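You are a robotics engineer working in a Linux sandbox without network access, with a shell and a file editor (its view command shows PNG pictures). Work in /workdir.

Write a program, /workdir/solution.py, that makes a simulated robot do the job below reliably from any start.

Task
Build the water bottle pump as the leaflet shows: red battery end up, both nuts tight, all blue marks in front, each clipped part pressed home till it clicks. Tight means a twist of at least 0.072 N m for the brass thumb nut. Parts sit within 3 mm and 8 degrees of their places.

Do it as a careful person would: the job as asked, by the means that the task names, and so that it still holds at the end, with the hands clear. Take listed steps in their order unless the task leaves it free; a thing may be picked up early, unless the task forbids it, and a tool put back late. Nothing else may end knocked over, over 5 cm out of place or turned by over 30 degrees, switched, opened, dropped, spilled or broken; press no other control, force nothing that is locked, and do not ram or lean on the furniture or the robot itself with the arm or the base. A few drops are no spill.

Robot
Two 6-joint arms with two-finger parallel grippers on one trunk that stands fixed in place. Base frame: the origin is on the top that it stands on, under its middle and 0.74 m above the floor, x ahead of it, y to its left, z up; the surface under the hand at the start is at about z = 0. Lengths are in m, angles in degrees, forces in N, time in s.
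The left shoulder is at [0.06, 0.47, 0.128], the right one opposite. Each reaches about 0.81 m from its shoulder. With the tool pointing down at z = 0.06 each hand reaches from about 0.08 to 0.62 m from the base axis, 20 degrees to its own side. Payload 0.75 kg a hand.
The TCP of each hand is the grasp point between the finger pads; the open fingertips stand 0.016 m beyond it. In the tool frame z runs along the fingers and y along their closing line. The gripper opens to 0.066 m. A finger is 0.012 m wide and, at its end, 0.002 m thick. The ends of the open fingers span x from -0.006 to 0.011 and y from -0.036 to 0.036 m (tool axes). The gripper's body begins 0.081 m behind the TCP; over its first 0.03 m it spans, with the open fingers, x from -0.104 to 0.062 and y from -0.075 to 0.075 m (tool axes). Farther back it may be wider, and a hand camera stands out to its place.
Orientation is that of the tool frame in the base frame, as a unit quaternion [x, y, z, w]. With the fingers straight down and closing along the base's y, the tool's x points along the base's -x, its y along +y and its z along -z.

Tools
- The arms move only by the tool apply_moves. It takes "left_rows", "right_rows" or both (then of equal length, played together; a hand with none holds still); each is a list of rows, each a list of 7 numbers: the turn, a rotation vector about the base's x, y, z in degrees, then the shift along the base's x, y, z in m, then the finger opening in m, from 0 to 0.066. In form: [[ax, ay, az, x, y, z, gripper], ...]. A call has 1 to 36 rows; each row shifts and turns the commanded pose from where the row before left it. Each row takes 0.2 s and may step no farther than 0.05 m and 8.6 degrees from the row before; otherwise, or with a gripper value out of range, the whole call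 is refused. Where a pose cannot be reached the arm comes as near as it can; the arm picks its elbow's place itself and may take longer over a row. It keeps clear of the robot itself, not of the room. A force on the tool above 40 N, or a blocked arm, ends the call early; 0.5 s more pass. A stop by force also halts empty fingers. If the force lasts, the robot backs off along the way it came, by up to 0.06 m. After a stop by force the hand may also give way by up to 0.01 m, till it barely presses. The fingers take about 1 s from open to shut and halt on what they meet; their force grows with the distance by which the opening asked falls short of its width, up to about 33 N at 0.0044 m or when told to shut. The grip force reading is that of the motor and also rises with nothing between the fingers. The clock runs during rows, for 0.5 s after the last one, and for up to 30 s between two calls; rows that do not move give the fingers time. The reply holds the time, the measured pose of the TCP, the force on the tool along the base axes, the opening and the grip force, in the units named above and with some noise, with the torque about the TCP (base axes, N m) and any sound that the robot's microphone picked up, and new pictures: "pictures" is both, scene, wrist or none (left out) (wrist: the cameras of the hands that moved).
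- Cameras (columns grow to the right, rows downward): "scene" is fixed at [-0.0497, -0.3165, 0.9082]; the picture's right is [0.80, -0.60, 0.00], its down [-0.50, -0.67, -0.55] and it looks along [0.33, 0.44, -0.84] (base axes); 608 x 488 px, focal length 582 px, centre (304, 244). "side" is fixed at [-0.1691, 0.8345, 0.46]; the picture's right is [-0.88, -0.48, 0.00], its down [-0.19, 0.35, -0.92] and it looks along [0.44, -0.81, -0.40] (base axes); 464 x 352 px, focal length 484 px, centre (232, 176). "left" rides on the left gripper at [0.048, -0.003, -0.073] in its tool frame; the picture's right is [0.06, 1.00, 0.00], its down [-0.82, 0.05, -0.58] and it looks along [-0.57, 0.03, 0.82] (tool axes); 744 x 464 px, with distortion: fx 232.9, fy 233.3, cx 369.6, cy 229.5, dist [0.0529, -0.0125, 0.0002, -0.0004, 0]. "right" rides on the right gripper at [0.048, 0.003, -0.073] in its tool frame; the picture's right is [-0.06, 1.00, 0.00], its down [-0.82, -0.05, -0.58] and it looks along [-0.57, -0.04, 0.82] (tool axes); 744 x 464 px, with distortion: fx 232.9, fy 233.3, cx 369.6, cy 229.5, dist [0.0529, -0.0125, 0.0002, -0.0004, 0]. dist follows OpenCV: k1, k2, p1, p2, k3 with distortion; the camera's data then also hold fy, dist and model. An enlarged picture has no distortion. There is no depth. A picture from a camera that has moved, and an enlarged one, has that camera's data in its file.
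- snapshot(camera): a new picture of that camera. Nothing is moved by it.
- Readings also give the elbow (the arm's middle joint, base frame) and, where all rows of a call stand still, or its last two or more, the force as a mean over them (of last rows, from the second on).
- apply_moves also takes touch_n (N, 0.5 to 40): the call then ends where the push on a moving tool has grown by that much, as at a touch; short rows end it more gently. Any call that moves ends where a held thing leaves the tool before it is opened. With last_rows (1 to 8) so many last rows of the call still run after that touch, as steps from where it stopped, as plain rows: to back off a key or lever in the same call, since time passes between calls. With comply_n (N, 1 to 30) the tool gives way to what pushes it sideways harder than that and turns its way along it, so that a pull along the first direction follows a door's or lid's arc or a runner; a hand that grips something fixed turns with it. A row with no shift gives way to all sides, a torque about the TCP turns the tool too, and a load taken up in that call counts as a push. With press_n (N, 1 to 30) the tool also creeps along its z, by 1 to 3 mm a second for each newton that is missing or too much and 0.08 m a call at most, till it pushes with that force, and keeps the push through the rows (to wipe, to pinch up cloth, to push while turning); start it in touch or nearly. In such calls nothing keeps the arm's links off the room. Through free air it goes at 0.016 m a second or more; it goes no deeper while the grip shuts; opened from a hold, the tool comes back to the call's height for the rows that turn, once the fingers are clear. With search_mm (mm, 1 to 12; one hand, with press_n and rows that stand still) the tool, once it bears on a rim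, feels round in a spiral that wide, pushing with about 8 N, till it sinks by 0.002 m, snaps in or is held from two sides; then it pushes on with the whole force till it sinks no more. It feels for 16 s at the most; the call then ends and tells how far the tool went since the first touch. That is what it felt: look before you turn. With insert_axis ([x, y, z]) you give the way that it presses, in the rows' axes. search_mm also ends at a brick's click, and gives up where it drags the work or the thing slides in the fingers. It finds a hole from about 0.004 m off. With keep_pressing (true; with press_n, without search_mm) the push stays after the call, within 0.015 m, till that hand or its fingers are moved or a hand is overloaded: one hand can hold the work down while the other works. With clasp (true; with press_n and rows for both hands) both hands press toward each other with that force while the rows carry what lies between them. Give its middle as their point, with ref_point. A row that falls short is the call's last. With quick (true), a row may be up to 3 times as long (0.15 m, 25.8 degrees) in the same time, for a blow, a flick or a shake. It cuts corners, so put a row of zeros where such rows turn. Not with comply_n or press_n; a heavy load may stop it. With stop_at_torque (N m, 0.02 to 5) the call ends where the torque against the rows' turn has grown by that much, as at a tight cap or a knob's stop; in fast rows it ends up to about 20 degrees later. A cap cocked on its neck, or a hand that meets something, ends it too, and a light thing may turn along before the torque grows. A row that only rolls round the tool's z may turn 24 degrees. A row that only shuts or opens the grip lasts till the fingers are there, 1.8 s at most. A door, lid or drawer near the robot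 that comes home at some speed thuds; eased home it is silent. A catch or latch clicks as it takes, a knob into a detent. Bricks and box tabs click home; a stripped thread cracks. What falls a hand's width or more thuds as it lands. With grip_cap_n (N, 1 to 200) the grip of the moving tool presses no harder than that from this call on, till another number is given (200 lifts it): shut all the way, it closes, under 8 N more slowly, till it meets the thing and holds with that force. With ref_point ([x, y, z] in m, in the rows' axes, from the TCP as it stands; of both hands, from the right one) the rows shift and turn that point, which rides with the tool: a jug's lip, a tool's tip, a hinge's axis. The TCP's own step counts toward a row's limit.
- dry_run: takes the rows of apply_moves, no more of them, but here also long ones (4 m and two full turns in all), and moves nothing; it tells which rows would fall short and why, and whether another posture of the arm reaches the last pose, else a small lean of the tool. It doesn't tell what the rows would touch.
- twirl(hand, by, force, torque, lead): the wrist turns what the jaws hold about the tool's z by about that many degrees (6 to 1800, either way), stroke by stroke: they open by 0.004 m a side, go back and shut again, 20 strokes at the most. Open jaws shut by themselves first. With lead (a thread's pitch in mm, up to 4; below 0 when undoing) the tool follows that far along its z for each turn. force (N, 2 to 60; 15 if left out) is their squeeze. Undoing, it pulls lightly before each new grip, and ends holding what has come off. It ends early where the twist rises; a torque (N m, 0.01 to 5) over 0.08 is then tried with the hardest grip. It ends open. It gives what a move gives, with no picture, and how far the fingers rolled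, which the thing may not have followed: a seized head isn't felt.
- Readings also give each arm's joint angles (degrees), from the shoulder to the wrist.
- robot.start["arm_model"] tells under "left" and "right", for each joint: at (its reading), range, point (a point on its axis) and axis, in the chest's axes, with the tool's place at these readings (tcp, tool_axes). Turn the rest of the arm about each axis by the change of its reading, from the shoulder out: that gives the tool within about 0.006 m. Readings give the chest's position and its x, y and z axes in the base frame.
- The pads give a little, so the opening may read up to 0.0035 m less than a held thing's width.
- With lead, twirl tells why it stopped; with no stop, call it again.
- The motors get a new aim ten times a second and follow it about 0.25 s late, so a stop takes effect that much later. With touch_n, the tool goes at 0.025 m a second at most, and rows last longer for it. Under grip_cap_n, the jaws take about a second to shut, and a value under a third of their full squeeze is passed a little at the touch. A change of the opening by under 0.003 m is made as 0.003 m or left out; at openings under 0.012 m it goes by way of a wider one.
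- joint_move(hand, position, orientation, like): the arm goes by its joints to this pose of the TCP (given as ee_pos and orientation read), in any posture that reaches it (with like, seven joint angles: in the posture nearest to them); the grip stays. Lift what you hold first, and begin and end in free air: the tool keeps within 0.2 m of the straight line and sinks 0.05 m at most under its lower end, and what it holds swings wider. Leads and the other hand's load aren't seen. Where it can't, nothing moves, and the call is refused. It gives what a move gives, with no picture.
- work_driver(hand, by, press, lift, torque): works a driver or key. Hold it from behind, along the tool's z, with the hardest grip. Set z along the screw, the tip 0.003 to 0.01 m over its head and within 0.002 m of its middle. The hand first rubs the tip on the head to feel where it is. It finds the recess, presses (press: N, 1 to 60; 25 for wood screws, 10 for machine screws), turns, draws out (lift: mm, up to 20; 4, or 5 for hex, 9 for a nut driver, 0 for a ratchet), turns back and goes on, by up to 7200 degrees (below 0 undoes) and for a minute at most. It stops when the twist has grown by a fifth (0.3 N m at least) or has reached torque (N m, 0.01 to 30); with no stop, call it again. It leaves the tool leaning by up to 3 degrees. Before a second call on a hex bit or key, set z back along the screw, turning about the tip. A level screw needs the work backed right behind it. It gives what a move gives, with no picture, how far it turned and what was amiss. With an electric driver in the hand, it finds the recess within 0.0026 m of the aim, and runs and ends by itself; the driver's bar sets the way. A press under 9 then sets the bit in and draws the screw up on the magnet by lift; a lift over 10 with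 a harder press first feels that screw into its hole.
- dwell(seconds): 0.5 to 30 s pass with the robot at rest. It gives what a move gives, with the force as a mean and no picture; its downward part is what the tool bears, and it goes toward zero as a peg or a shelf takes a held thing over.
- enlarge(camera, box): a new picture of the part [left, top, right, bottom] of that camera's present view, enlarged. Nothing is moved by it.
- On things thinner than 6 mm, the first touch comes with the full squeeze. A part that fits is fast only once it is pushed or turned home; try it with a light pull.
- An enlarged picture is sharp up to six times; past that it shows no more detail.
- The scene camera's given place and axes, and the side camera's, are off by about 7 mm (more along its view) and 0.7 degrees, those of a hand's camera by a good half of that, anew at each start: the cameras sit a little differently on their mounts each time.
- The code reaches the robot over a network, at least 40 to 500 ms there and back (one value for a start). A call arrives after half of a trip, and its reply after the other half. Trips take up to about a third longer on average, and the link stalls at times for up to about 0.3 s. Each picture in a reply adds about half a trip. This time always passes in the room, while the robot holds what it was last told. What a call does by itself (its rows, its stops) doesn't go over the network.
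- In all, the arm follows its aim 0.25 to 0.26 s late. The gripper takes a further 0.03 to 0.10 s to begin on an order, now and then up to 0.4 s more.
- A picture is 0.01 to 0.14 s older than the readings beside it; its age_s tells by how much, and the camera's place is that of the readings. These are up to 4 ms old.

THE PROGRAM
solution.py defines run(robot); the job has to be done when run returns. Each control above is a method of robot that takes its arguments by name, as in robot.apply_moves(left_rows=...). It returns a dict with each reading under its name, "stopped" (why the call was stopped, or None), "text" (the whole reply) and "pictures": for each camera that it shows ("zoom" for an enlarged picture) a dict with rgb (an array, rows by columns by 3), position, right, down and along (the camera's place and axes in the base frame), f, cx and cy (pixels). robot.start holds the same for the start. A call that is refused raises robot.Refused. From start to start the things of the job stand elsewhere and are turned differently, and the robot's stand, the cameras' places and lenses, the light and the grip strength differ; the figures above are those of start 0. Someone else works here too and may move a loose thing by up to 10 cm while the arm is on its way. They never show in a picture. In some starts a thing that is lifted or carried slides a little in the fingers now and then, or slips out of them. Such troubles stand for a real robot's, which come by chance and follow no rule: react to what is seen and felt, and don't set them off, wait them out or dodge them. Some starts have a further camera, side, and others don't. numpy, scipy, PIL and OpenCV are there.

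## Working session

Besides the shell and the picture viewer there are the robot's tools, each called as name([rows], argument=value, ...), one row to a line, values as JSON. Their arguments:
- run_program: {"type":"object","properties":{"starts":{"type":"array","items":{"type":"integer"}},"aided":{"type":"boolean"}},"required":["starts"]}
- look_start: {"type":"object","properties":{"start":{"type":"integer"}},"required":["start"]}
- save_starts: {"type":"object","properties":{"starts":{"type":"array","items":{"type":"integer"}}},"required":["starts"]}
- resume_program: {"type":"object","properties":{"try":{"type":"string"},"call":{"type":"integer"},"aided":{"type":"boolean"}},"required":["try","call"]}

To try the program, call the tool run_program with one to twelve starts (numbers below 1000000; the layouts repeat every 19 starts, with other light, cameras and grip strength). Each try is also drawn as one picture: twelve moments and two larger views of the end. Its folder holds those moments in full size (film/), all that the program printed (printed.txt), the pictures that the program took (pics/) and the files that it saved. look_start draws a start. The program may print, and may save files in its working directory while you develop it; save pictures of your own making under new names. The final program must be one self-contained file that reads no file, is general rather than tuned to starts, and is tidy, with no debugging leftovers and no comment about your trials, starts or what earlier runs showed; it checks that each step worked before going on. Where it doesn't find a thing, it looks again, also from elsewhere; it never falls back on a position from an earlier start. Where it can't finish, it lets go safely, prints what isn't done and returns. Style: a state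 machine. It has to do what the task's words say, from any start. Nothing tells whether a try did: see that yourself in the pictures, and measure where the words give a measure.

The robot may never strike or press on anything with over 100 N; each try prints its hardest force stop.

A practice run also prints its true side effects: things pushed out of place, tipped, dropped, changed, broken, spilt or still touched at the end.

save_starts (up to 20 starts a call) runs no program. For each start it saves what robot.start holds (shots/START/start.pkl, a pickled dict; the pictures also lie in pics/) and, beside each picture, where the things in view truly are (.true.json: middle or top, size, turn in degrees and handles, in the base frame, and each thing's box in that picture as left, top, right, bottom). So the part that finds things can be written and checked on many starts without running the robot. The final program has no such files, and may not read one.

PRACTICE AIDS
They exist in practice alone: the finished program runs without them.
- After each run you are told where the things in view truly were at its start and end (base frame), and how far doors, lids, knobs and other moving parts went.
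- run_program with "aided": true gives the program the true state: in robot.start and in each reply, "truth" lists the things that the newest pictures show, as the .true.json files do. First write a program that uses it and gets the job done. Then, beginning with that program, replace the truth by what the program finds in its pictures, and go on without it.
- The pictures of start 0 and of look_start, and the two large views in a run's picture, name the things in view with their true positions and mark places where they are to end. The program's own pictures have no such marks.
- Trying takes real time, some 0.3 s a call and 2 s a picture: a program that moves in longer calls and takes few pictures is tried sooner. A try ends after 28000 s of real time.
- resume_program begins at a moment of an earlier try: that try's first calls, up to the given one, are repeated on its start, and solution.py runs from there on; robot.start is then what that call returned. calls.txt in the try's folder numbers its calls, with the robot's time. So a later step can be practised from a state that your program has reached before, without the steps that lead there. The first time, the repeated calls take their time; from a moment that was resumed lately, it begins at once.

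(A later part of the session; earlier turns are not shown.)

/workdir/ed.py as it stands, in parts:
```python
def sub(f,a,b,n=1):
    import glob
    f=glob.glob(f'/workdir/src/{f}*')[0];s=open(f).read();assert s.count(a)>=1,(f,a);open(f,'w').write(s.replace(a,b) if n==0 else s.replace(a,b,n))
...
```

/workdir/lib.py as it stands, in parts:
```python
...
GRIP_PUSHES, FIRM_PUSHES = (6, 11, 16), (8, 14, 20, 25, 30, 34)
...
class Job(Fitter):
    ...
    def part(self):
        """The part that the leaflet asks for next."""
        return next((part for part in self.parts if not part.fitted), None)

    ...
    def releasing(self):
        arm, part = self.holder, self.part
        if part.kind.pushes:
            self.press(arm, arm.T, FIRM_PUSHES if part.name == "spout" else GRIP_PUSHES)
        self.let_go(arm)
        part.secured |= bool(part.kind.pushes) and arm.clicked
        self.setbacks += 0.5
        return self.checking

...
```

```bash
cd /workdir && cat src/c_parts.py src/c_tkinds.py src/i_handle.py
```

```text
# ---------------------------------------------------------------------------
# The kit's parts, in mm, each upright as it sits in the pump with its front toward -x
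# ---------------------------------------------------------------------------

OVAL = (0, 18)
BASE = Shape(
    filled([(28.55, 23.45), (28.55, 33.95), (25.4, 33.95), (25.4, 37.25), (23.3, 39.95)], "pale", half=OVAL, step=2),
    Solid([(8.05, 39.95), (12.4, 39.95), (12.4, 45.8), (9.35, 45.95), (8.05, 43.65)], "pale", at=(0, 11, 0)),
    Solid([(9.4, 39.95), (12.1, 39.95), (12.1, 53.85), (10.7, 53.95), (9.4, 51.65)], "dark", at=(0, -15.5, 0)),
    *(filled([(1.98, 39.95), (1.98, 116.5)], "steel", at=(0, y, 0), rims=False) for y in (-34, 34)))
VALVE = Shape(filled([(7.52, 0.15), (7.52, 11.2), (4, 14.8)], "red"))
BATTERY = Shape(filled([(8.91, 0.4), (8.91, 53.5), (8.91, 62.9)], "blue blue red red red"),
                filled([(3.93, 62.9), (3.93, 64.5)], "steel"))
HEAD = Shape(Solid([(CORE, 9), (8.2, 9), (8.2, 0), (13, 0), (13, 8.95), (13, 12.05), (13, 21.6), (12.6, 22.1),
                    (5.6, 22.1), (4.4, 19.5), (4.4, 15), (CORE, 15)], "dark" + " cream" * 3 + " dark" + " cream" * 7))
MOTOR = Shape(filled([(2.7, 0), (3.75, 1), (3.75, 5.4)], "brass"),
              filled([(12, 5.4), (12, 34.35), (12, 38.8)], "steel steel dark dark dark"))
SPACER = Shape(tube(2.58, 5.97, 0, 66.9, "white"))
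NUT = Shape(Solid([(2.4, 0), (7.2, 0), (7.3, 9.5), (6.9, 10), (2.4, 10)], "brass"))
RING = Shape(Solid([(9.7, 0), (16, 0), (16, 7.5), (15.6, 8), (9.7, 8)], "sky"))
KEY = Shape(filled([(2.9, 0), (2.9, 5.5)], "steel"), filled([(11.75, 5.5), (11.75, 13.2), (11.2, 14)], "steel"))
SHELL = Shape(tube(26, 28.5, 0, 94.4, "gloss gloss gloss dark", half=OVAL, step=2))
SHELL_MARK = np.array([(-28.7, y, z) for y in range(-5, 6, 2) for z in (3, 5.5, 8)]) * MM
SHELL_TURNS = (shift(*SHELL.middle) @ np.array([np.eye(4), *(turn(axis, 180) for axis in np.eye(3))])
               @ shift(*-SHELL.middle))
LID = Shape(
    filled([(25.4, 0), (25.4, 5.9), (28.5, 5.9), (28.5, 15.4), (26.05, 18)], "dark", half=OVAL, step=2),
    Solid([(3.3, 18), (8.87, 18), (8.87, 26.3), (4.5, 26.4), (3.3, 24.8)], "white", at=(0, -16, 0)),
    Solid([(4.4, 18), (8.03, 18), (8.03, 26), (5.6, 26), (4.4, 23.8)], "steel", at=(0, 26, 0)))
SPOUT_LINE = [(0, 0, 23.9), (0, 0, 35.3), (0, 2.5, 40.1), (0, 7.1, 42.65), (0, 56.3, 48.5), (0, 60.8, 47.6),
              (0, 64.5, 44.2), (0, 70.4, 29.45)]
SPOUT_ARM = unit(np.subtract(SPOUT_LINE[4], SPOUT_LINE[3]))
SPOUT = Shape(filled([(2.75, 0.1), (3.82, 1.2), (3.82, 7)], "steel"),
              filled([(7.33, 7), (7.33, 23.9)], "dark", step=0.6),
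              *(bar(a, b, 3.47, "steel") for a, b in zip(SPOUT_LINE, SPOUT_LINE[1:])))
CIRCUIT = Shape(
    block((21.9, 79.9, 1.6), (0, 0, 0), "green"), *(block((9.1, 40.1, 1.6), (x, 0, 0), "green") for x in (-15.5, 15.5)),
    block((13.8, 13.8, 8.6), (0, 0, 1.6), "dark"), block((8.2, 14.1, 0.3), (-16, 0, 6.2), "blue"),
    filled([(3.05, 10.2), (3.05, 11.7)], "red"), *(tube(3, 3.01, 0, 1.6, "green", at=(0, y, 0)) for y in (-34, 34)))
BOARD_TOP = 9 * MM
BOARD = Shape(block((269.7, 619.7, 8.7), (-20, 0, -9), "board", step=6))
HOLDERS = [Shape(solid) for solid in (
    tube(9.55, 13, 0.4, 11, "dark", at=(-35, 100, 0)), tube(4.55, 13.05, 0.4, 7, "dark", at=(-105, 225, 0)),
    tube(3.7, 10.5, 0.4, 8, "dark", at=(-105, -245, 0)), tube(4.3, 9.4, 0.2, 8.8, "dark", at=(50, -283, 0)),
    block((15.8, 6, 43.6), (50, -246, 0), "dark", step=2), tube(35, 35.95, 0, 13, "dark", step=2),
    *(block((31.6, 7.1, 11.8), (50, y, 0), "dark", step=2) for y in (141.8, 188.2)),
    *(block((8.9, 33.5, 28.5), (x, 0, 0), "dark", step=2) for x in (-33.4, 33.4)))]


FINGERTIP = np.array([2.5, 0, 15.7]) * MM
DOWN = np.diag([-1.0, 1.0, -1.0])


@dataclass(eq=False)
class Grasp:
    """The tool's pose in a part's frame; only a `final` grasp will do for fitting the part."""
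    T: np.ndarray
    width: float
    cost: float
    final: bool

    @property
    def is_pinch(self):
        return self.width < 5.5 * MM


def grasps(point, width, bites, pitches, facings=(0,), final=True, offset=2, axis=EZ, cost=0.0):
    """Grasps of a point (mm) that the fingertips pass by each bite, pitched either way from an axis."""
    return [Grasp(pose(swing(EZ, axis), np.array(point) * MM) @ turn(EZ, facing) @ turn(EY, pitch) @ pose(DOWN)
                  @ shift(-offset * MM, 0, bite * MM - FINGERTIP[2]), width * MM, cost + 0.25 * rank, final)
            for rank, bite in enumerate(bites) for facing in facings
            for pitch in sorted({*pitches, *np.negative(pitches)})]


def pinches(*settings):
    """Grasps of the shell's wall at its round sides, each by its pitch and the fingertips' x and depth (mm).

    They go only so deep that the inner finger, which widens toward its root, stays clear of the rim."""
    return [Grasp(way_round @ shift(0, 44.5 * MM, SHELL.high[2]) @ turn(EZ, facing) @ shift(x * MM, 0, -depth * MM)
                  @ turn(EY, pitch) @ pose(DOWN) @ shift(*-FINGERTIP), 5 * MM, 0.12 * rank, False)
            for rank, (pitch, x, depth) in enumerate(settings) for facing in (0, 180) for way_round in SHELL_TURNS]


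@dataclass(eq=False)
class Kind:
    """What there is to know of a kind of part.

    `cue` is the paint that gives it away (None: only its edges do), `tilts` are the ways in which it may be found,
    `rests` those in which it may be put down, and `entry` is how far above its seat (mm) it first meets the pump.
    A part that clips in has `pushes`, the ways of setting the fingertips on it.
    Some parts can be `passed` from hand to hand."""
    shape: Shape
    cue: str
    tilts: tuple
    rests: tuple
    entry: float
    grasps: list
    pushes: list = ()
    round: bool = True
    passed: bool = False


def pushes(height, opening, facings=(0,)):
    return grasps((0, 0, height), opening, (0,), (0, 10), facings, offset=2.5)


def asides(heights, width, bites, ends=None):
    """Grasps for turning a round part over or getting it out of a corner: at each height, or else by its ends."""
    choices = [grasp for rank, height in enumerate(heights)
               for grasp in grasps((0, 0, height), width, bites, TURNING, final=False, cost=0.3 * (rank > 0))]
    if ends:
        choices += grasps((0, 0, np.mean(ends)), np.ptp(ends), (2, -2), (0,), (0, 180), final=False, axis=EY, cost=0.3)
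    return choices


FLATS, BROADSIDES = (90, 270), (0, 15, 35, 145, 165, 180, 195, 215, 325, 345)
UPRIGHT, TURNING = (0, 15, 30, 45), (40, 50, 70, 90, 110, 130, 140, 165)
KINDS = dict(
    valve=Kind(VALVE, "red", (0, 25, 90, 180), (0, 90), 6.1,
               grasps((0, 0, 9.5), 15, (3,), UPRIGHT) + asides((6,), 15, (3,))),
    battery=Kind(BATTERY, "red", (0, 90, 180), (0, 90), 14,
                 grasps((0, 0, 54), 17.8, (7, 3.5), UPRIGHT) + asides((32, 16, 48), 17.8, (4,))),
    head=Kind(HEAD, "cream", (0, 25, 90, 155, 180), (0, 90), 8.5,
              grasps((0, 0, 13), 26, (7, 4), UPRIGHT) + asides((11,), 26, (7, 3), (0, 22.1)), pushes(22.1, 16)),
    motor=Kind(MOTOR, None, (0, 90, 180), (90,), 5.4,
               grasps((0, 0, 26), 24, (7, 4), UPRIGHT) + asides((22, 13, 31), 24, (6, 3), (0, 38.8)), pushes(38.8, 13)),
    spacer=Kind(SPACER, None, (0, 90), (0, 90), 77,
                grasps((0, 0, 57), 11.9, (7, 3), (0, 15, 30)) + asides((45, 22), 11.9, (3.5, 2))),
    circuit=Kind(CIRCUIT, "green", (0,), (0,), 10,
                 grasps((0, 0, 0.8), 40.1, (7, 0.5), (0, 15), FLATS)
                 + grasps((0, 0, 6), 13.8, (3,), (0, 20), (0, 180), final=False), round=False),
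    nut=Kind(NUT, "brass", (0, 90), (0, 90), 8.5,
             grasps((0, 0, 6), 14.5, (4,), (0,), offset=0)
             + grasps((0, 0, 6.5), 14.5, (3, 1.5), (0, 20, 40, 50), final=False)
             + asides((5,), 14.5, (3, 1.5))),
    shell=Kind(SHELL, "dark", (0, -90), (0, 180), 85,
               grasps((0, 0, 82), 57, (7,), UPRIGHT, FLATS)
               + grasps((0, 0, 14), 57, (7,), (135, 150), FLATS, final=False)
               + pinches((-40, 7.5, 7.4), (30, -7, 6.7), (-46, 7.9, 5.3),
                         (38, -7.6, 4), (-54, 9.5, 3), (46, -9.8, 2.4)),
               pushes(94.4, 64, (56, 124, 236, 304)), round=False, passed=True),
    lid=Kind(LID, "dark", (0, 180), (0,), 5.9,
             grasps((0, 0, 12), 57, (2.5,), (0, 15, 30), FLATS), pushes(18, 34, FLATS), round=False),
    spout=Kind(SPOUT, None, (0, 90, -90, 130, -130), (90, -90), 7.75,
               grasps((0, 0, 31), 6.9, (4,), (0, 15, 30), (90,))
               + grasps((0, 0, 31), 6.9, (4,), (0, 15, 30), (270,), cost=0.3)
               + grasps((0, 0, 32), 6.9, (4,), (45,), FLATS)
               + grasps((0, 0, 13), 14.7, (4.5, 3), (90, 105, 120), BROADSIDES, final=False)
               + grasps((0, 38, 46.3), 6.9, (3.5, 1.8), (45, 65, 85, 125), BROADSIDES, final=False, axis=SPOUT_ARM),
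               grasps((0, 0, 30), 6.9, (4,), (0,), FLATS, offset=0), round=False, passed=True),
    ring=Kind(RING, "sky", (0, 25, 90), (0,), 8.3, grasps((0, 0, 5), 32, (3, 1.8), UPRIGHT)),
    key=Kind(KEY, None, (0, 30, 90, 180), (0, 90), 5.5,
             grasps((0, 0, 10), 23.5, (2.5, 1.5), UPRIGHT) + asides((10,), 23.5, (3,)), pushes(14, 13)))

# The leaflet's steps: each part and its seat in the base's frame.
STEPS = [("valve", 11, 41), ("battery", -15.5, 40.1), ("head", 11, 46.5), ("motor", 11, 63.2), ("spacer", 34, 39.95),
         ("spacer", -34, 39.95), ("circuit", 0, 107.4), ("nut", 34, 109), ("nut", -34, 109), ("shell", 0, 33.95),
         ("lid", 0, 122.45), ("spout", 26, 140.7), ("ring", -16, 140.45), ("key", -16, 143.25)]


@dataclass(eq=False)
class Part(Body):
    """A part of the kit; its pose is None while it is not known."""
    name: str
    seat: np.ndarray
    pushed: int = 0
    strokes: int = 0
    secured: bool = False
    fitted: bool = False
    mark_seen: bool = False

    @property
    def kind(self):
        return KINDS[self.name]


# ---------------------------------------------------------------------------
# Handling: taking parts up and putting them down
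# ---------------------------------------------------------------------------

# By their odds: how far a part may have turned (degrees) and moved (mm) in the fingers, and how far (mm) it is sought.
SLIDES = {1.2: (3, 0.6, 3), 1.15: (0.3, 1.5, 4), 1: (8, 3, 8)}


class Handler(Scout):
    def clear_distance(self, arm, tool, way, least):
        """How far the tool has to go from a pose along a way to be well clear of things, as far as the arm reaches."""
        obstacles, distances = self.obstacles([arm.part], arm), np.r_[least / 2, least + np.arange(0, 0.1, 0.008)]
        joints, room = arm.joints(np.array([shift(*distance * way) @ tool for distance in distances]))
        distances = distances[np.minimum.accumulate(room) > 0]
        gaps = [obstacles.arm_gap(arm, q) for q in joints[:len(distances)]]
        while len(gaps) > 2 and gaps[-1] < min(max(gaps[1:]), 0.018) - 2 * MM:
            gaps, distances = gaps[:-1], distances[:-1]
        gaps = np.minimum.accumulate((gaps - 0.08 * distances)[::-1])[::-1] + 0.08 * distances
        return max(zip(np.minimum(gaps, 8 * MM) - 0.03 * distances - (distances < least), distances), default=(0, 0))[1]

    def stand_by(self, arm, tool, offset):
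        """Travel to a pose but for an offset; a pose to which there is no way is shunned from then on."""
        if not self.travel(arm, [arm.joints(shift(*offset) @ tool)[0]], must=False):
            arm.snags += 3 * [tool]
            raise Trouble(f"the {arm.name} arm has no clear way")

    def close_in(self, arm, tool, way, least, stop):
        """Travel to where the hand is clear before a pose, and go on along the way till `stop` is left."""
        self.park(self.other(arm))
        distance = self.clear_distance(arm, tool, -way, least)
        self.stand_by(arm, tool, -distance * way)
        stops = np.linspace(max(distance - 0.008, stop), stop, 1 + max(0, int((distance - stop + 0.006) / 0.018)))
        arm.approach(tool, way, stops / MM)

    def back_off(self, arm, way, least):
        arm.slide(self.clear_distance(arm, arm.T, way, least) * way, free=False)

    def take(self, part, touch):
        """Grip a part, after a last look whether it is still there, and lift it or have the other hand let go."""
        arm, giver, grasp, part.T = touch.arm, self.other(touch.arm), touch.grasp, touch.T
        arm.opening, way = touch.opening, touch.tool[:3, 2]
        self.close_in(arm, touch.tool, way, STANDOFF, 0.024)
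        view = arm.view(ball(part.middle, part.shape.radius + 6 * MM))
        fit = fit_part([view], part.shape, part.T, spread_of(0.3, 0.4), 2 * MM, self.screens(arm, [part]))
        trace("last look", part.name, fit.score, fit.count, twist_between(part.T, fit.T) / UNITS)
        keep([view], "last", part.name, fit.T)
        if fit.score > 0.3:
            part.T = fit.T
        elif fit.count > 25:
            raise Trouble(f"the {part.name} has been moved")
        goal = part.T @ grasp.T
        arm.approach(goal, way, [15, 9, 4, 0])
        for _ in range(3):
            if (apply(goal, FINGERTIP) - apply(arm.T, FINGERTIP)) @ way > 0.8 * MM:
                arm.approach(goal, way, [-0.4])
        arm.relax()
        arm.grip(0)
        trace("gripped", arm.width / MM, grasp.width / MM, arm.reply[arm.name + "_grip_force"])
        if arm.width < 0.5 * MM or abs(arm.width - grasp.width + MM) > 3.2 * MM:
            arm.grip(touch.opening)
            self.back_off(arm, -way, 0.02)
            raise Trouble(f"the fingers missed the {part.name}")
        # The closing fingers centre the part and square it up; the rest of the hand's offset stays.
        offset = twist_between(shift(*FINGERTIP), inv(arm.T) @ goal @ shift(*FINGERTIP)) * [0, 1, 0, 1, 0, 1]
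        arm.part, arm.grasp = part, grasp
        arm.hold = nudged(shift(*FINGERTIP), offset) @ shift(*-FINGERTIP) @ inv(grasp.T)
        if giver.part:
            self.let_go(giver)
        else:
            self.back_off(arm, EZ, 0.02)
        self.measure_hold(arm)

    def measure_hold(self, arm, views=()):
        """Find how the part sits in the fingers, where it may have slid.

        Views of the other hand have the last word, except on a nut, which the fingers mostly hide from them."""
        part = arm.part
        if arm.width < 0.5 * MM:
            raise Trouble(f"the {part.name} has slipped out of the fingers")
        own = arm.view(ball(arm.load.middle, part.shape.radius + 7 * MM))
        askew, lever = 5 if arm.grasp.is_pinch else 1, arm.load.middle - apply(arm.T, FINGERTIP - 4 * MM * EZ)
        fits = [fit_part([own], part.shape, arm.load.T,
                         spread_of([askew, turned, askew / 2], [moved, 0.3, moved], arm.T[:3, :3], lever),
                         reach * MM, [], guesses=4 * reach) for turned, moved, reach in SLIDES.values()]
        merits, seconds = np.array([odds * merit(fit) for odds, fit in zip(SLIDES, fits)]), fits
        if views:
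            screens = self.screens(self.other(arm), [])
            seconds = [max((fit_part(views[::way], part.shape, fit.T, spread_of(1.5, 1.2), 5 * MM, screens, guesses=6)
                            for way in (1, -1)), key=merit) for fit in fits]
            merits *= [merit(fit) for fit in seconds]
        first, second = fits[merits.argmax()], seconds[merits.argmax()]
        T = nudged(first.T, twist_between(first.T, second.T) * (0.4 if part.name == "nut" else 1))
        trace("gauge" if views else "hold", part.name, merits / merits[0], second.score, second.count, twist_between(arm.hold, inv(arm.T) @ T) / UNITS, arm.width / MM)
        keep([*views, own], "gauge" if views else "hold", part.name, T)
        arm.hold = inv(arm.T) @ T

    def let_go(self, arm):
        """Open the fingers so that they have as much room inside as outside, and draw the hand back."""
        obstacles, way = self.obstacles([arm.part], arm), [arm.T @ shift(z=-back * MM) for back in (4, 12, 24)]

        def merit_of(opening):
            gap = min(obstacles.hand_gap(T, opening, 0.01) for T in way)
            return min(gap, (opening - arm.width) / 2) + 0.1 * opening

        arm.relax()
        arm.grip(max(np.clip(arm.width + np.array([6, 9, 13, 20]) * MM, 0.013, WIDE_OPEN), key=merit_of))
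        if arm.part:
            arm.part.T, arm.part = arm.load.T, None
        self.back_off(arm, -arm.T[:3, 2], 0.02)

    def sink(self, arm, point, place, enough=-2.5 * MM):
        """Lower a point of the tool toward a place till it bears on something or is low enough; tell its height."""
        step, free = 4 * MM, None
        while True:
            miss = place - apply(arm.T, point)
            arm.slide(-step * EZ, 0.03, np.r_[0, 0, 0, miss[:2], 0], point, free=False)
            height = apply(arm.T, point)[2] - place[2]
            advance = -miss[2] - height
            free = arm.force[2] if free is None else free
            trace("  sink", step / MM, (apply(arm.T, point) - place) / MM, arm.force, arm.heard)
            if height < enough or arm.force[2] > free + 8 or advance < 1.2 * MM and step > 6 * MM:
                return height
            step = 6.5 * MM if advance < 1.2 * MM else np.clip(min(1.5 * advance, height), 4 * MM, 9 * MM)

    def put_down(self, touch):
        arm = touch.arm
        self.close_in(arm, touch.tool, -EZ, 0.02, 0.012)
        self.measure_hold(arm)
        goal = touch.T @ inv(arm.hold)
        arm.approach(goal, -EZ, [8, 5, 2])
        self.sink(arm, FINGERTIP, apply(goal, FINGERTIP))
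        self.let_go(arm)

    def shove(self, part, touch, move, T):
        """Push a part over the board with the fingertips, which are shut if it could get between them."""
        arm, start = touch.arm, part.T
        arm.opening = touch.opening if part.shape.radius > 0.015 else 0.0
        self.close_in(arm, touch.tool, touch.tool[:3, 2], STANDOFF, 0)
        part.T = T
        arm.approach(shift(*move) @ start @ touch.grasp.T, unit(move),
                     np.linspace(norm(move) / MM, 0, 2 + int(norm(move) / 0.02)))
        self.back_off(arm, -arm.T[:3, 2], 0.02)

    def hand_over(self, given, taken):
        giver, part = given.arm, given.arm.part
        self.park(taken.arm)
        self.stand_by(giver, given.tool, np.zeros(3))
        views = self.close_ups(taken.arm, giver.load, giver.load.middle, part.shape.radius + 0.012, steep=False)
        self.measure_hold(giver, views)
        taken.T = giver.load.T
        self.take(part, taken)
```

```bash
cd /workdir && cat src/e_arm.py; cat lg.sh; cat go.sh; cat ed.py
```

```text
# ---------------------------------------------------------------------------
# Arms: calibration of joints and camera, and moves that allow for sag and friction
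# ---------------------------------------------------------------------------

WIDE_OPEN = 0.066
ROW_UNITS = np.repeat([DEG, 1], 3)
FINGER = lofted((15.7, -2.8, 7.8, 0, 2), (0, -10.5, 11.5, 0.3, 8), (-20, -20, 18.5, 2.4, 16.5), (-48, -31, 28, 5, 26.5),
                (-78, -22, 19, 6, 26.5))
PALM = [lofted((-72, -37, 25, -80, 80), (-105, -37, 25, -80, 80)),
        lofted((-63, 38, 66, -15, 15), (-100, 20, 66, -15, 15), (-135, 0, 25, -15, 15)),
        lofted((-88, -112, -30, -28, 28), (-145, -122, -30, -28, 28)),
        lofted((-100, -42, 42, -42, 42), (-250, -42, 42, -42, 42))]


def fingers(opening):
    return [(FINGER + EY * opening / 2) * [1, side, 1] for side in (1, -1)]


@lru_cache(maxsize=None)
def hand_hulls(opening_mm):
    return Hulls(*fingers(opening_mm * MM), *PALM)


class Trouble(Exception):
    """A step did not work out."""


def carry_twist(lever):
    """The matrix that restates a twist about a point `lever` farther on."""
    matrix = np.eye(6)
    matrix[3:, :3] = np.cross(np.eye(3), lever).T
    return matrix


def paced(length, speed):
    """Marks along a way, one for each row, that close up toward its end."""
    left, step = [0.0], min(3 * MM, 0.2 * speed)
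    while left[-1] + 1.7 * step < length or left[-1] + 0.2 * speed < length:
        left.append(left[-1] + step)
        step = min(2.5 * step, 0.2 * speed)
    return length - np.array(left[::-1])


class Calibration:
    """The errors of an arm's joint zeros, of its stand and of its camera's mount."""

    DOUBT = np.r_[np.array([1, 0.6, 0.6, 3, 3, 3, 0.4, 0.4, 1.5]) * DEG, np.array([15, 15, 5]) * MM,
                  np.full(3, 0.5 * DEG), np.full(3, 5 * MM)]
    FLOOR = spread_of(0.06, 0.15)

    def __init__(self, chain, mount):
        self.chain, self.drawn_mount, self.sightings = chain, mount, []
        self.spread = np.diag(self.DOUBT ** 2)
        self.adopt(np.zeros(18))

    def adopt(self, errors):
        shoulder = shift(*self.chain.shoulder)
        self.errors, self.zeros = errors, errors[:6]
        self.stand = nudged(shoulder, errors[6:12]) @ inv(shoulder)
        self.mount = nudged(self.drawn_mount, errors[12:])

    def tool(self, q):
        return self.stand @ self.chain.forward(q + self.zeros)

    def influence(self, q, point):
        """How the errors move a frame at `point` that rides with the camera."""
        T = self.tool(q)
        return np.hstack([carry_twist(point - T[:3, 3]) @ self.chain.jacobian(q + self.zeros),
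                          carry_twist(point - self.chain.shoulder),
                          carry_twist(point - apply(T, self.mount[:3, 3])) @ np.kron(np.eye(2), T[:3, :3])])

    def doubt(self, q, point):
        J = self.influence(q, point)
        return J @ self.spread @ J.T + self.FLOOR

    def add(self, q, seen, known, spread):
        """Learn from a thing whose pose is `known` and that the camera has `seen` in its own frame."""
        self.sightings.append((q, seen, known, inv(spread + self.FLOOR)))
        for trust in (1e6, 1e6, 100, 20, 20):
            H = np.diag(self.DOUBT ** -2)
            g = -H @ self.errors
            for q, seen, known, weight in self.sightings:
                miss = twist_between(self.tool(q) @ self.mount @ seen, known)
                weight = weight / (1 + miss @ weight @ miss / trust)
                J = self.influence(q, known[:3, 3])
                H, g = H + J.T @ weight @ J, g + J.T @ weight @ miss
            self.adopt(self.errors + np.linalg.solve(H, g))
        self.spread = inv(H)


class Arm:
    SAG = np.array([0, 2.4, 2.3, 5, 2, 0]) * DEG
    FRICTION = np.array([0.31, 0.1, 0.1, 0.2, 0.17, 0.25]) * DEG
    LOAD_FRICTION = np.array([0, 1.3, 1.4, 0, 0, 0]) * DEG
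    STIFFNESS = np.array([150, 320, 300, 25, 75, 20])

    def __init__(self, robot, name):
        start = robot.start
        self.robot, self.name = robot, name
        self.chain = Chain(start["arm_model"][name], np.array(start["chest position"]))
        self.lens, self.grey, self.heard = start["pictures"][name], 0.0, ""
        self.note(start)
        self.calibration = Calibration(self.chain, inv(self.chain.forward(self.q)) @ camera_pose(self.lens))
        self.aim, self.goal, self.astray, self.opening, self.rows = self.q, self.q, True, WIDE_OPEN, []
        self.remainder, self.trim, self.lessons, self.snags = np.zeros(6), np.zeros(6), 0, []
        self.part, self.hold, self.grasp = None, None, None

    def note(self, reply):
        R = Rotation.from_quat(reply[self.name + "_orientation"]).as_matrix()
        self.q = self.chain.inverse(pose(R, reply[self.name + "_ee_pos"]))
        self.width, self.force, self.torque = (np.array(reply[f"{self.name}_{key}"])[()]
                                               for key in ("grip_width", "contact_force", "ft_torque"))
        self.reply = reply
        self.heard += reply.get("heard", "")

    @property
    def T(self):
        return self.calibration.tool(self.q)

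    @property
    def camera(self):
        return self.T @ self.calibration.mount

    @property
    def hand(self):
        return Body(hand_hulls(round(self.width / MM)), self.T)

    @property
    def clicked(self):
        return "snap" in self.heard or "click" in self.heard

    @property
    def load(self):
        return Body(self.part.shape, self.T @ self.hold)

    def forearm(self, q):
        """Points along the forearm's axis."""
        points = apply(self.calibration.stand, self.chain.links(q + self.calibration.zeros)[1])
        return np.linspace(points[2], points[3], 8)

    def joints(self, T):
        """The readings at which the tool has the pose (or poses) T, and the room that the joints have there."""
        q = self.chain.inverse(inv(self.calibration.stand) @ T)
        read = q - self.calibration.zeros
        return read, np.minimum(self.chain.room(read), q[..., 2] - self.chain.crook - 6 * DEG)

    def play(self, q):
        """The middle and the half width of the band in which the joints may rest beside their aims."""
        T, points, axes = self.chain.links(q)
        levers = (np.cross(EZ, apply(T, -0.1 * EZ) - points) * axes).sum(1)
        return self.SAG * levers + self.trim, self.FRICTION + self.LOAD_FRICTION * np.abs(levers)

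    def aim_for(self, q, ways=0):
        sag, friction = self.play(q)
        return q - sag + ways * friction

    def rows_to(self, start, aim):
        step = twist_between(self.chain.forward(start), self.chain.forward(aim))
        only_rolls = (start == aim)[:5].all()
        if norm(step[:3]) > (23 if only_rolls else 8.5) * DEG or norm(step[3:]) > 0.049:
            return self.rows_to(start, (start + aim) / 2) + self.rows_to((start + aim) / 2, aim)
        # The robot rounds each row; what that takes off is carried over to the next.
        steps = self.remainder + step / ROW_UNITS
        row = np.r_[steps[:3].round(2), steps[3:].round(4)]
        self.remainder = steps - row
        return [[*row.tolist(), float(self.opening)]]

    def queue(self, aims):
        """Add a row for each of some joint aims to those that are to be played."""
        for aim in aims:
            self.rows += self.rows_to(self.aim, aim)
            self.aim = aim

    def send(self, aims, **options):
        self.queue(aims)
        rows, self.rows = self.rows, []
        for first in range(0, len(rows), 36):
            self.note(self.robot.apply_moves(**{self.name + "_rows": rows[first:first + 36]}, **options))
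            if self.reply["stopped"] or "out of reach" in self.reply["text"]:
                self.aim, self.astray = self.aim_for(self.q), True
                raise Trouble(self.reply["stopped"] or f"the {self.name} arm has fallen short")

    def take_aim(self):
        """Make the commanded pose known by commanding the present one; only in free air."""
        aim = self.aim_for(self.q)
        T = self.chain.forward(aim)
        self.note(self.robot.joint_move(hand=self.name, position=T[:3, 3].tolist(), like=self.chain.to_reading(aim),
                                        orientation=Rotation.from_matrix(T[:3, :3]).as_quat().tolist()))
        self.aim, self.astray = aim, False

    def follow(self, path, speed=0.22):
        """Go through joint readings, slowing down toward the last."""
        self.trim, self.lessons, self.goal = np.zeros(6), 0, path[-1]
        if self.astray:
            self.take_aim()
        path = np.array([self.q, *path])
        legs = np.diff(path, axis=0)
        twists = np.array([self.chain.jacobian(q + leg / 2) @ leg for q, leg in zip(path, legs)])
        marks = np.r_[0, np.cumsum(np.maximum(norm(twists[:, 3:]), 0.32 * norm(twists[:, :3])) + 1e-9)]
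        aims = []
        for mark in paced(marks[-1], speed):
            i = min(np.searchsorted(marks, mark), len(legs)) - 1
            q = path[i] + legs[i] * (mark - marks[i]) / (marks[i + 1] - marks[i])
            aims.append(self.aim_for(q, np.sign(legs[i])))
        self.send(aims + aims[-1:])

    def slide(self, move, speed=0.08, first=np.zeros(6), point=FINGERTIP, free=True):
        """Move a point of the tool by the twist `first` at once and then by `move` in a straight line."""
        T, q, aims = nudged(self.chain.forward(self.aim), first * [1, 1, 1, 0, 0, 0]), self.q, []
        aim, start = self.chain.inverse(T), apply(self.T, point) + first[3:]
        for mark in [*paced(norm(move), speed), norm(move)]:
            (sag, friction), tool = self.play(q), self.calibration.tool(q)
            J = (carry_twist(tool[:3, :3] @ point) @ self.chain.jacobian(q + self.calibration.zeros))[3:]
            steer = inv(self.chain.jacobian(aim))[:, 3:]
            wanted, across = start + mark * unit(move) - apply(tool, point), unit(J[:, 0])
            lead = np.zeros(3)
            if abs(wanted @ across) < 0.25 * MM:
                wanted -= across * (wanted @ across)
                lead = across * (q - sag - aim)[0] / (steer[0] @ across)
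            for _ in range(200):
                rest = aim + steer @ lead + sag
                miss = wanted - J @ (np.clip(q, rest - friction, rest + friction) - q)
                if norm(miss) < 0.15 * MM:
                    break
                lead += 0.5 * miss
                if norm(lead) > 0.1:
                    raise Trouble(f"the {self.name} arm is at the end of its reach")
            T = shift(*lead) @ T
            aim = self.chain.inverse(T)
            q = np.clip(q, aim + sag - friction, aim + sag + friction)
            aims.append(aim)
        self.send(aims)
        if free:
            self.lessons += 1
            self.trim += (self.q - q) / min(self.lessons + 0.3, 3)

    def approach(self, goal, way, stops, point=FINGERTIP):
        """Bring the tool toward a pose along a line, correcting one of its points at each distance (mm) in `stops`."""
        for left in np.array(stops) * MM:
            miss = apply(goal, point) - left * way - apply(self.T, point)
            askew = twist_between(self.T, goal)[:3]
            askew *= self.lessons == 1 and norm(askew) > 0.7 * DEG
            self.slide(way * (miss @ way), first=np.r_[askew, miss - way * (miss @ way)], point=point)
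            trace("  approach", left / MM, (apply(self.T, point) - apply(goal, point) + left * way) / MM, twist_between(goal, self.T)[:3] / DEG, self.force)
            miss = apply(goal, point) - left * way - apply(self.T, point)
            if self.lessons > 1 and norm(miss - way * min(miss @ way, 0)) > 7 * MM:
                raise Trouble(f"the {self.name} hand has met something")

    def bear_down(self, T, force):
        """Push the fingertips down with a force, at the height that they have, over their place in the pose T."""
        T = shift(z=(apply(self.T, FINGERTIP) - apply(T, FINGERTIP))[2]) @ T
        q = self.joints(T)[0]
        J = carry_twist(T[:3, :3] @ FINGERTIP) @ self.chain.jacobian(q + self.calibration.zeros)
        give = -force * J[5] / self.STIFFNESS
        self.send(list(np.linspace(self.aim, self.aim_for(q, np.tanh(give / self.play(q)[1])) + give, 4)[1:]))

    def nudge(self, move):
        """Begin the next move by drawing the fingertips a little aside; it takes a roll to shake them there."""
        J = (carry_twist(self.T[:3, :3] @ FINGERTIP) @ self.chain.jacobian(self.q + self.calibration.zeros))[3:]
        give = (J / self.STIFFNESS * [0, 1, 1, 1, 1, 0]).T
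        self.queue([self.aim + give @ np.linalg.solve(J @ give, move)])

    def relax(self):
        """Begin the next move by no longer pushing on anything."""
        self.queue([self.aim_for(self.q)])

    def roll_to(self, roll, rows=1, **options):
        self.send([np.r_[self.aim[:5], step] for step in np.linspace(self.aim[5], roll, rows + 1)[1:]], **options)

    def grip(self, opening, wait=True):
        self.opening = opening
        (self.send if wait else self.queue)([self.aim])

    def wait(self, seconds):
        self.note(self.robot.dwell(seconds=seconds))

    def view(self, points):
        """An enlarged picture of the hand's camera that just holds the points, with the fingers masked."""
        lens, local = self.lens, apply(inv(self.camera), points)
        rays = local[:, :2] / np.maximum(local[:, 2:], 0.01)
        square = np.minimum((rays ** 2).sum(1, keepdims=True), 4)
        bulge = 1 + lens["dist"][0] * square + lens["dist"][1] * square ** 2
        pixels = rays * bulge * lens["f"] + [lens["cx"], lens["cy"]]
        full = np.array(lens["rgb"].shape[1::-1])
        size = np.clip(np.ptp(pixels, axis=0), full[1] / 6, full)
        corner = np.clip((pixels.min(0) + pixels.max(0) - size) / 2, 0, full - size)
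        for _ in range(4):
            before = self.T[:3, 3]
            picture = self.robot.enlarge(camera=self.name,
                                         box=np.r_[corner, corner + size].tolist())["pictures"]["zoom"]
            self.q = self.chain.inverse(camera_pose(picture) @ inv(self.calibration.drawn_mount))
            if norm(self.T[:3, 3] - before) < 0.8 * MM:
                break
        masks = [np.vstack([ball(corner, 0.6 * MM) for corner in apply(self.T, finger)])
                 for finger in fingers(self.width)]
        return View(picture, self.camera, masks, self.grey)
#!/bin/bash
# lg.sh RUN [grep -E pattern] [from call] [to call]
cd /workdir; d=$(ls -d runs/$(printf %03d ${1%%:*})_start$( [[ $1 == *:* ]] && echo ${1##*:} || echo '*'))
for x in $d; do echo "== $x"; awk -v a=${3:-0} -v b=${4:-99999} '{n=substr($1,2)+0; if ($1 !~ /^\[/ || (n>=a && n<=b)) print}' $x/log.txt | grep -E "${2:-.}" | sed -E 's/^\[([0-9]+) [0-9]+s cpu[0-9]+\]/\1/; s/, / /g' | cut -c1-${W:-170}; done
#!/bin/bash
# go.sh RUN CALL 'python statement' [exp files]
cd /workdir; d=$(python3 -c "from dev import rundir;print(rundir('$1'))")
cat > exp/go.py <<EOF
@guarded
def run(robot):
    c=restore(${CLS:-Job},Rec(robot),'$d/ck_$2.pkl')
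    $3
EOF
shift 3; ./mk.sh "$@" exp/go.py; echo $d; date
def sub(f,a,b,n=1):
    import glob
    f=glob.glob(f'/workdir/src/{f}*')[0];s=open(f).read();assert s.count(a)>=1,(f,a);open(f,'w').write(s.replace(a,b) if n==0 else s.replace(a,b,n))
def between(f,a,z,b):
    import glob
    f=glob.glob(f'/workdir/src/{f}*')[0];s=open(f).read();i=s.index(a);j=s.index(z,i) if z else len(s);open(f,'w').write(s[:i]+b+s[j:])
```

View /workdir/start0/pics/000_scene.png

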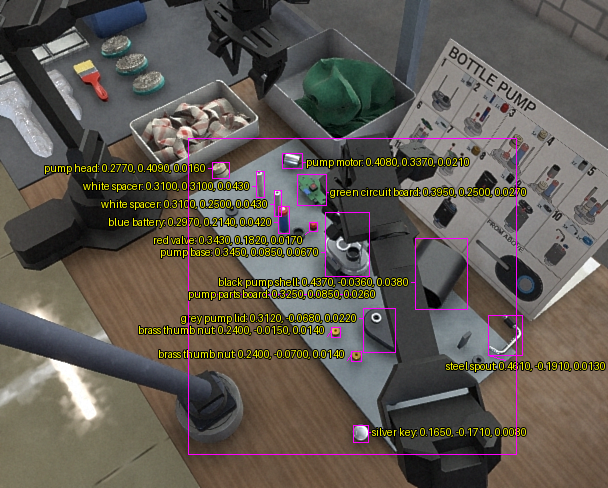

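```bash
cd /workdir && python3 - <<'E'
from ed import *
sub('k_','FIRM_PUSHES if part.name == "spout" else GRIP_PUSHES','FIRM_PUSHES if part.name in ("lid", "spout") else GRIP_PUSHES')
E
for r in 47 48; do ./lg.sh $r "RESULT shell|gauge shell|sunk shell" ; done | cut -c1-150 | head -120; ls runs/048_start122; 
```

```text
== runs/047_start105
714 gauge shell [1.0 0.96 0.83] 0.722 331 [-0.19 -0.22 -0.87 -0.13 0.21 -0.37] 56.5
726 sunk shell 0 1.245
736 RESULT shell 0.721 [-0.06 0.03 -0.41 -0.3 0.08 1.01]
== runs/047_start106
== runs/047_start107
677 gauge shell [1.0 0.96 0.83] 0.762 667 [0.08 -0.17 0.19 -0.01 -0.19 -0.65] 56.4
697 gauge shell [1.0 0.96 0.83] 0.778 468 [0.26 0.69 -0.65 0.4 0.04 -0.07] 56.4
714 sunk shell 0 1.363
724 RESULT shell 0.617 [-0.01 0.05 -0.74 -0.42 0.21 0.69]
== runs/047_start108
651 gauge shell [1.0 0.96 0.83] 0.648 650 [0.0 0.05 -0.05 -0.92 -0.09 -0.63] 56.4
671 gauge shell [1.0 0.96 0.83] 0.702 474 [-0.02 -0.62 0.29 -0.34 0.01 -0.71] 56.4
685 sunk shell 0 1.501
695 RESULT shell 0.61 [-0.08 -0.17 -0.83 -0.03 -0.5 0.73]
== runs/047_start109
641 gauge shell [1.0 0.96 0.83] 0.672 596 [0.02 -0.21 0.19 0.05 -0.03 -1.11] 56.7
661 gauge shell [1.0 0.95 0.83] 0.667 476 [-1.0 -0.44 -0.93 0.01 0.09 0.19] 56.4
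677 sunk shell 0 0.691
687 RESULT shell 0.652 [-0.14 0.2 -2.18 -0.54 -0.03 0.88]
== runs/047_start110
627 gauge shell [1.0 0.96 0.83] 0.718 348 [-0.25 -0.73 -1.51 -0.11 -0.12 -0.47] 56.4
642 sunk shell 0 1.294
652 RESULT shell 0.729 [-0.06 -0.04 -2.74 -0.53 0.65 0.84]
== runs/047_start111
== runs/047_start112
768 gauge shell [1.0 0.96 0.83] 0.754 384 [-0.47 -0.19 -0.8 0.4 0.08 -1.1] 56.3
782 sunk shell 0 1.968
792 RESULT shell 0.71 [-0.05 0.15 -2.07 -0.21 0.72 0.7]
== runs/047_start113
666 gauge shell [1.0 0.98 0.83] 0.664 647 [-0.18 -0.15 -0.14 -0.94 0.24 -0.74] 56.4
687 gauge shell [1.0 0.96 0.83] 0.601 478 [1.13 -0.89 1.29 -1.01 0.45 -0.27] 56.4
701 sunk shell 0 1.234
712 RESULT shell 0.658 [-0.09 0.1 -0.41 0.17 0.64 0.73]
== runs/047_start114
695 gauge shell [1.0 0.96 0.84] 0.629 649 [-0.12 -0.24 -0.24 0.42 0.14 -0.17] 56.4
715 gauge shell [1.0 0.94 0.83] 0.698 484 [0.28 0.45 -0.38 0.62 -0.34 -0.3] 56.4
728 sunk shell 0 74.936
738 sunk shell 1 74.878
761 sunk shell 2 1.266
771 RESULT shell 0.661 [-0.08 -0.14 1.47 -0.14 0.02 0.82]
== runs/047_start115
734 gauge shell [1.0 0.94 0.82] 0.668 658 [-0.07 -0.26 0.05 -0.64 0.27 -1.27] 56.2
755 gauge shell [1.0 0.96 0.83] 0.736 470 [-0.57 -0.41 -0.98 0.22 -0.25 -0.21] 56.2
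772 sunk shell 0 1.195
782 RESULT shell 0.695 [-0.19 0.08 -1.27 -0.39 -0.11 0.73]
== runs/047_start116
710 gauge shell [1.0 0.96 0.83] 0.739 377 [0.02 -0.09 -1.46 -0.37 0.51 -0.71] 56.3
726 sunk shell 0 1.077
736 RESULT shell 0.704 [0.0 0.01 -1.33 -0.16 0.79 0.98]
== runs/048_start106
703 gauge shell [1.0 0.96 0.83] 0.733 410 [-0.53 -0.74 -1.63 -0.54 0.33 -0.87] 56.3
717 sunk shell 0 0.67
727 RESULT shell 0.694 [-0.06 -0.13 -3.12 0.31 -0.07 0.9]
== runs/048_start111
700 gauge shell [1.0 0.96 0.83] 0.7 600 [0.01 -0.02 -0.06 0.13 0.11 -0.61] 56.4
720 gauge shell [1.0 0.96 0.84] 0.78 473 [-1.1 -0.99 -1.04 -0.46 -0.16 0.3] 56.4
737 sunk shell 0 1.688
747 RESULT shell 0.602 [-0.49 -0.31 -2.31 0.57 -0.45 0.64]
== runs/048_start117
617 gauge shell [1.0 0.96 0.83] 0.692 647 [-0.01 -0.09 0.01 1.05 -0.28 -0.41] 56.4
637 gauge shell [1.0 0.96 0.83] 0.551 492 [-0.15 0.66 0.5 1.43 0.03 0.64] 56.4
657 sunk shell 0 1.399
668 RESULT shell 0.722 [-0.05 -0.08 1.59 0.06 -0.07 0.86]
== runs/048_start118
682 gauge shell [1.0 0.96 0.83] 0.7 647 [-0.2 -0.15 -0.18 -0.5 -0.09 -0.46] 56.3
703 gauge shell [1.0 0.95 0.82] 0.777 490 [-0.04 0.46 0.04 0.24 0.1 -0.36] 56.3
723 sunk shell 0 1.816
733 RESULT shell 0.719 [-0.08 0.01 0.34 -0.37 -0.23 0.85]
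== runs/048_start119
623 gauge shell [1.0 0.98 0.86] 0.766 649 [-0.46 -0.0 -0.18 1.64 -0.16 3.49] 56.4
643 gauge shell [1.0 0.96 0.83] 0.679 477 [-0.57 -0.42 -0.64 -0.85 -0.12 -0.43] 56.4
661 sunk shell 0 1.577
672 RESULT shell 0.662 [-0.24 -0.05 1.54 -0.09 -0.52 1.2]
== runs/048_start120
710 gauge shell [1.0 0.91 0.8] 0.552 597 [-0.03 0.04 0.12 0.46 0.24 -0.78] 56.4
730 gauge shell [1.0 0.5 0.83] 0.702 472 [-0.6 -2.68 -0.75 -1.3 0.2 4.62] 56.4
747 sunk shell 0 1.077
757 RESULT shell 0.595 [-0.14 -0.04 -2.43 -0.55 0.33 0.77]
== runs/048_start121
648 gauge shell [1.0 0.96 0.83] 0.645 370 [-0.21 -0.69 -2.22 0.33 -0.07 -0.51] 56.4
662 sunk shell 0 1.792
672 RESULT shell 0.682 [-0.11 0.37 -3.21 -0.47 0.41 0.85]
== runs/048_start122
690 gauge shell [1.0 0.96 0.83] 0.649 600 [0.17 -0.11 0.04 0.58 0.4 -0.99] 56.4
710 gauge shell [1.0 0.96 0.83] 0.689 460 [-0.94 -0.64 -1.04 -0.99 0.4 -0.19] 56.4
727 sunk shell 0 1.425
737 RESULT shell 0.654 [-0.04 -0.04 -3.23 -0.19 1.03 0.77]
== runs/048_start123
703 gauge shell [1.0 0.96 0.83] 0.681 645 [0.08 -0.09 0.1 -0.53 0.17 -0.67] 56.4
724 gauge shell [1.0 0.96 0.83] 0.648 476 [-0.62 -0.6 -0.74 -0.11 -0.35 -0.37] 56.4
740 sunk shell 0 1.158
750 RESULT shell 0.704 [-0.01 -0.09 -1.29 -0.17 0.33 0.79]
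== runs/048_start124
676 gauge shell [1.0 0.96 0.83] 0.622 387 [-0.24 -0.75 -1.43 0.2 -0.42 -0.24] 56.5
692 sunk shell 0 1.127
702 RESULT shell 0.632 [-0.14 0.07 -1.39 -0.32 0.25 0.64]
== runs/048_start125
735 gauge shell [1.0 0.96 0.83] 0.727 407 [-0.29 -0.55 -1.39 -0.33 -0.51 -0.27] 56.3
748 sunk shell 0 0.441
758 RESULT shell 0.698 [-0.03 -0.11 -2.79 0.31 0.09 0.91]
== runs/048_start130
734 gauge shell [1.0 0.97 0.83] 0.659 647 [0.52 -0.2 0.57 0.51 -0.02 -0.54] 56.5
754 gauge shell [1.0 0.96 0.83] 0.765 472 [0.66 0.42 -1.27 0.28 -0.06 -0.45] 56.5
768 sunk shell 0 1.131
778 RESULT shell 0.685 [-0.04 0.1 -2.2 -0.55 0.66 0.72]
calls.txt
ck_0.pkl
ck_1002.pkl
ck_1007.pkl
ck_1023.pkl
ck_109.pkl
ck_111.pkl
ck_116.pkl
ck_121.pkl
ck_131.pkl
ck_147.pkl
ck_149.pkl
ck_154.pkl
ck_159.pkl
ck_169.pkl
ck_183.pkl
ck_188.pkl
ck_193.pkl
ck_207.pkl
ck_211.pkl
ck_222.pkl
ck_234.pkl
ck_238.pkl
ck_248.pkl
ck_249.pkl
ck_251.pkl
ck_258.pkl
ck_269.pkl
ck_286.pkl
ck_290.pkl
ck_295.pkl
ck_311.pkl
ck_315.pkl
ck_325.pkl
ck_350.pkl
ck_352.pkl
ck_357.pkl
ck_362.pkl
ck_372.pkl
ck_394.pkl
ck_396.pkl
ck_401.pkl
ck_406.pkl
ck_416.pkl
ck_431.pkl
ck_433.pkl
ck_438.pkl
ck_442.pkl
ck_453.pkl
ck_468.pkl
ck_470.pkl
ck_475.pkl
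ck_525.pkl
ck_530.pkl
ck_541.pkl
ck_555.pkl
ck_557.pkl
ck_563.pkl
ck_59.pkl
ck_610.pkl
ck_614.pkl
ck_626.pkl
ck_631.pkl
ck_639.pkl
ck_644.pkl
ck_655.pkl
ck_666.pkl
ck_671.pkl
ck_684.pkl
ck_702.pkl
ck_727.pkl
ck_732.pkl
ck_737.pkl
ck_750.pkl
ck_755.pkl
ck_766.pkl
ck_778.pkl
ck_78.pkl
ck_783.pkl
ck_788.pkl
ck_804.pkl
ck_809.pkl
ck_820.pkl
ck_83.pkl
ck_838.pkl
ck_853.pkl
ck_859.pkl
ck_864.pkl
ck_872.pkl
ck_880.pkl
ck_885.pkl
ck_893.pkl
ck_901.pkl
ck_906.pkl
ck_914.pkl
ck_922.pkl
ck_927.pkl
ck_93.pkl
ck_931.pkl
ck_941.pkl
ck_962.pkl
ck_964.pkl
ck_970.pkl
ck_974.pkl
ck_985.pkl
ck_999.pkl
film
film.png
log.txt
pics
printed.txt
rec.pkl
solution.py
views.pkl
```

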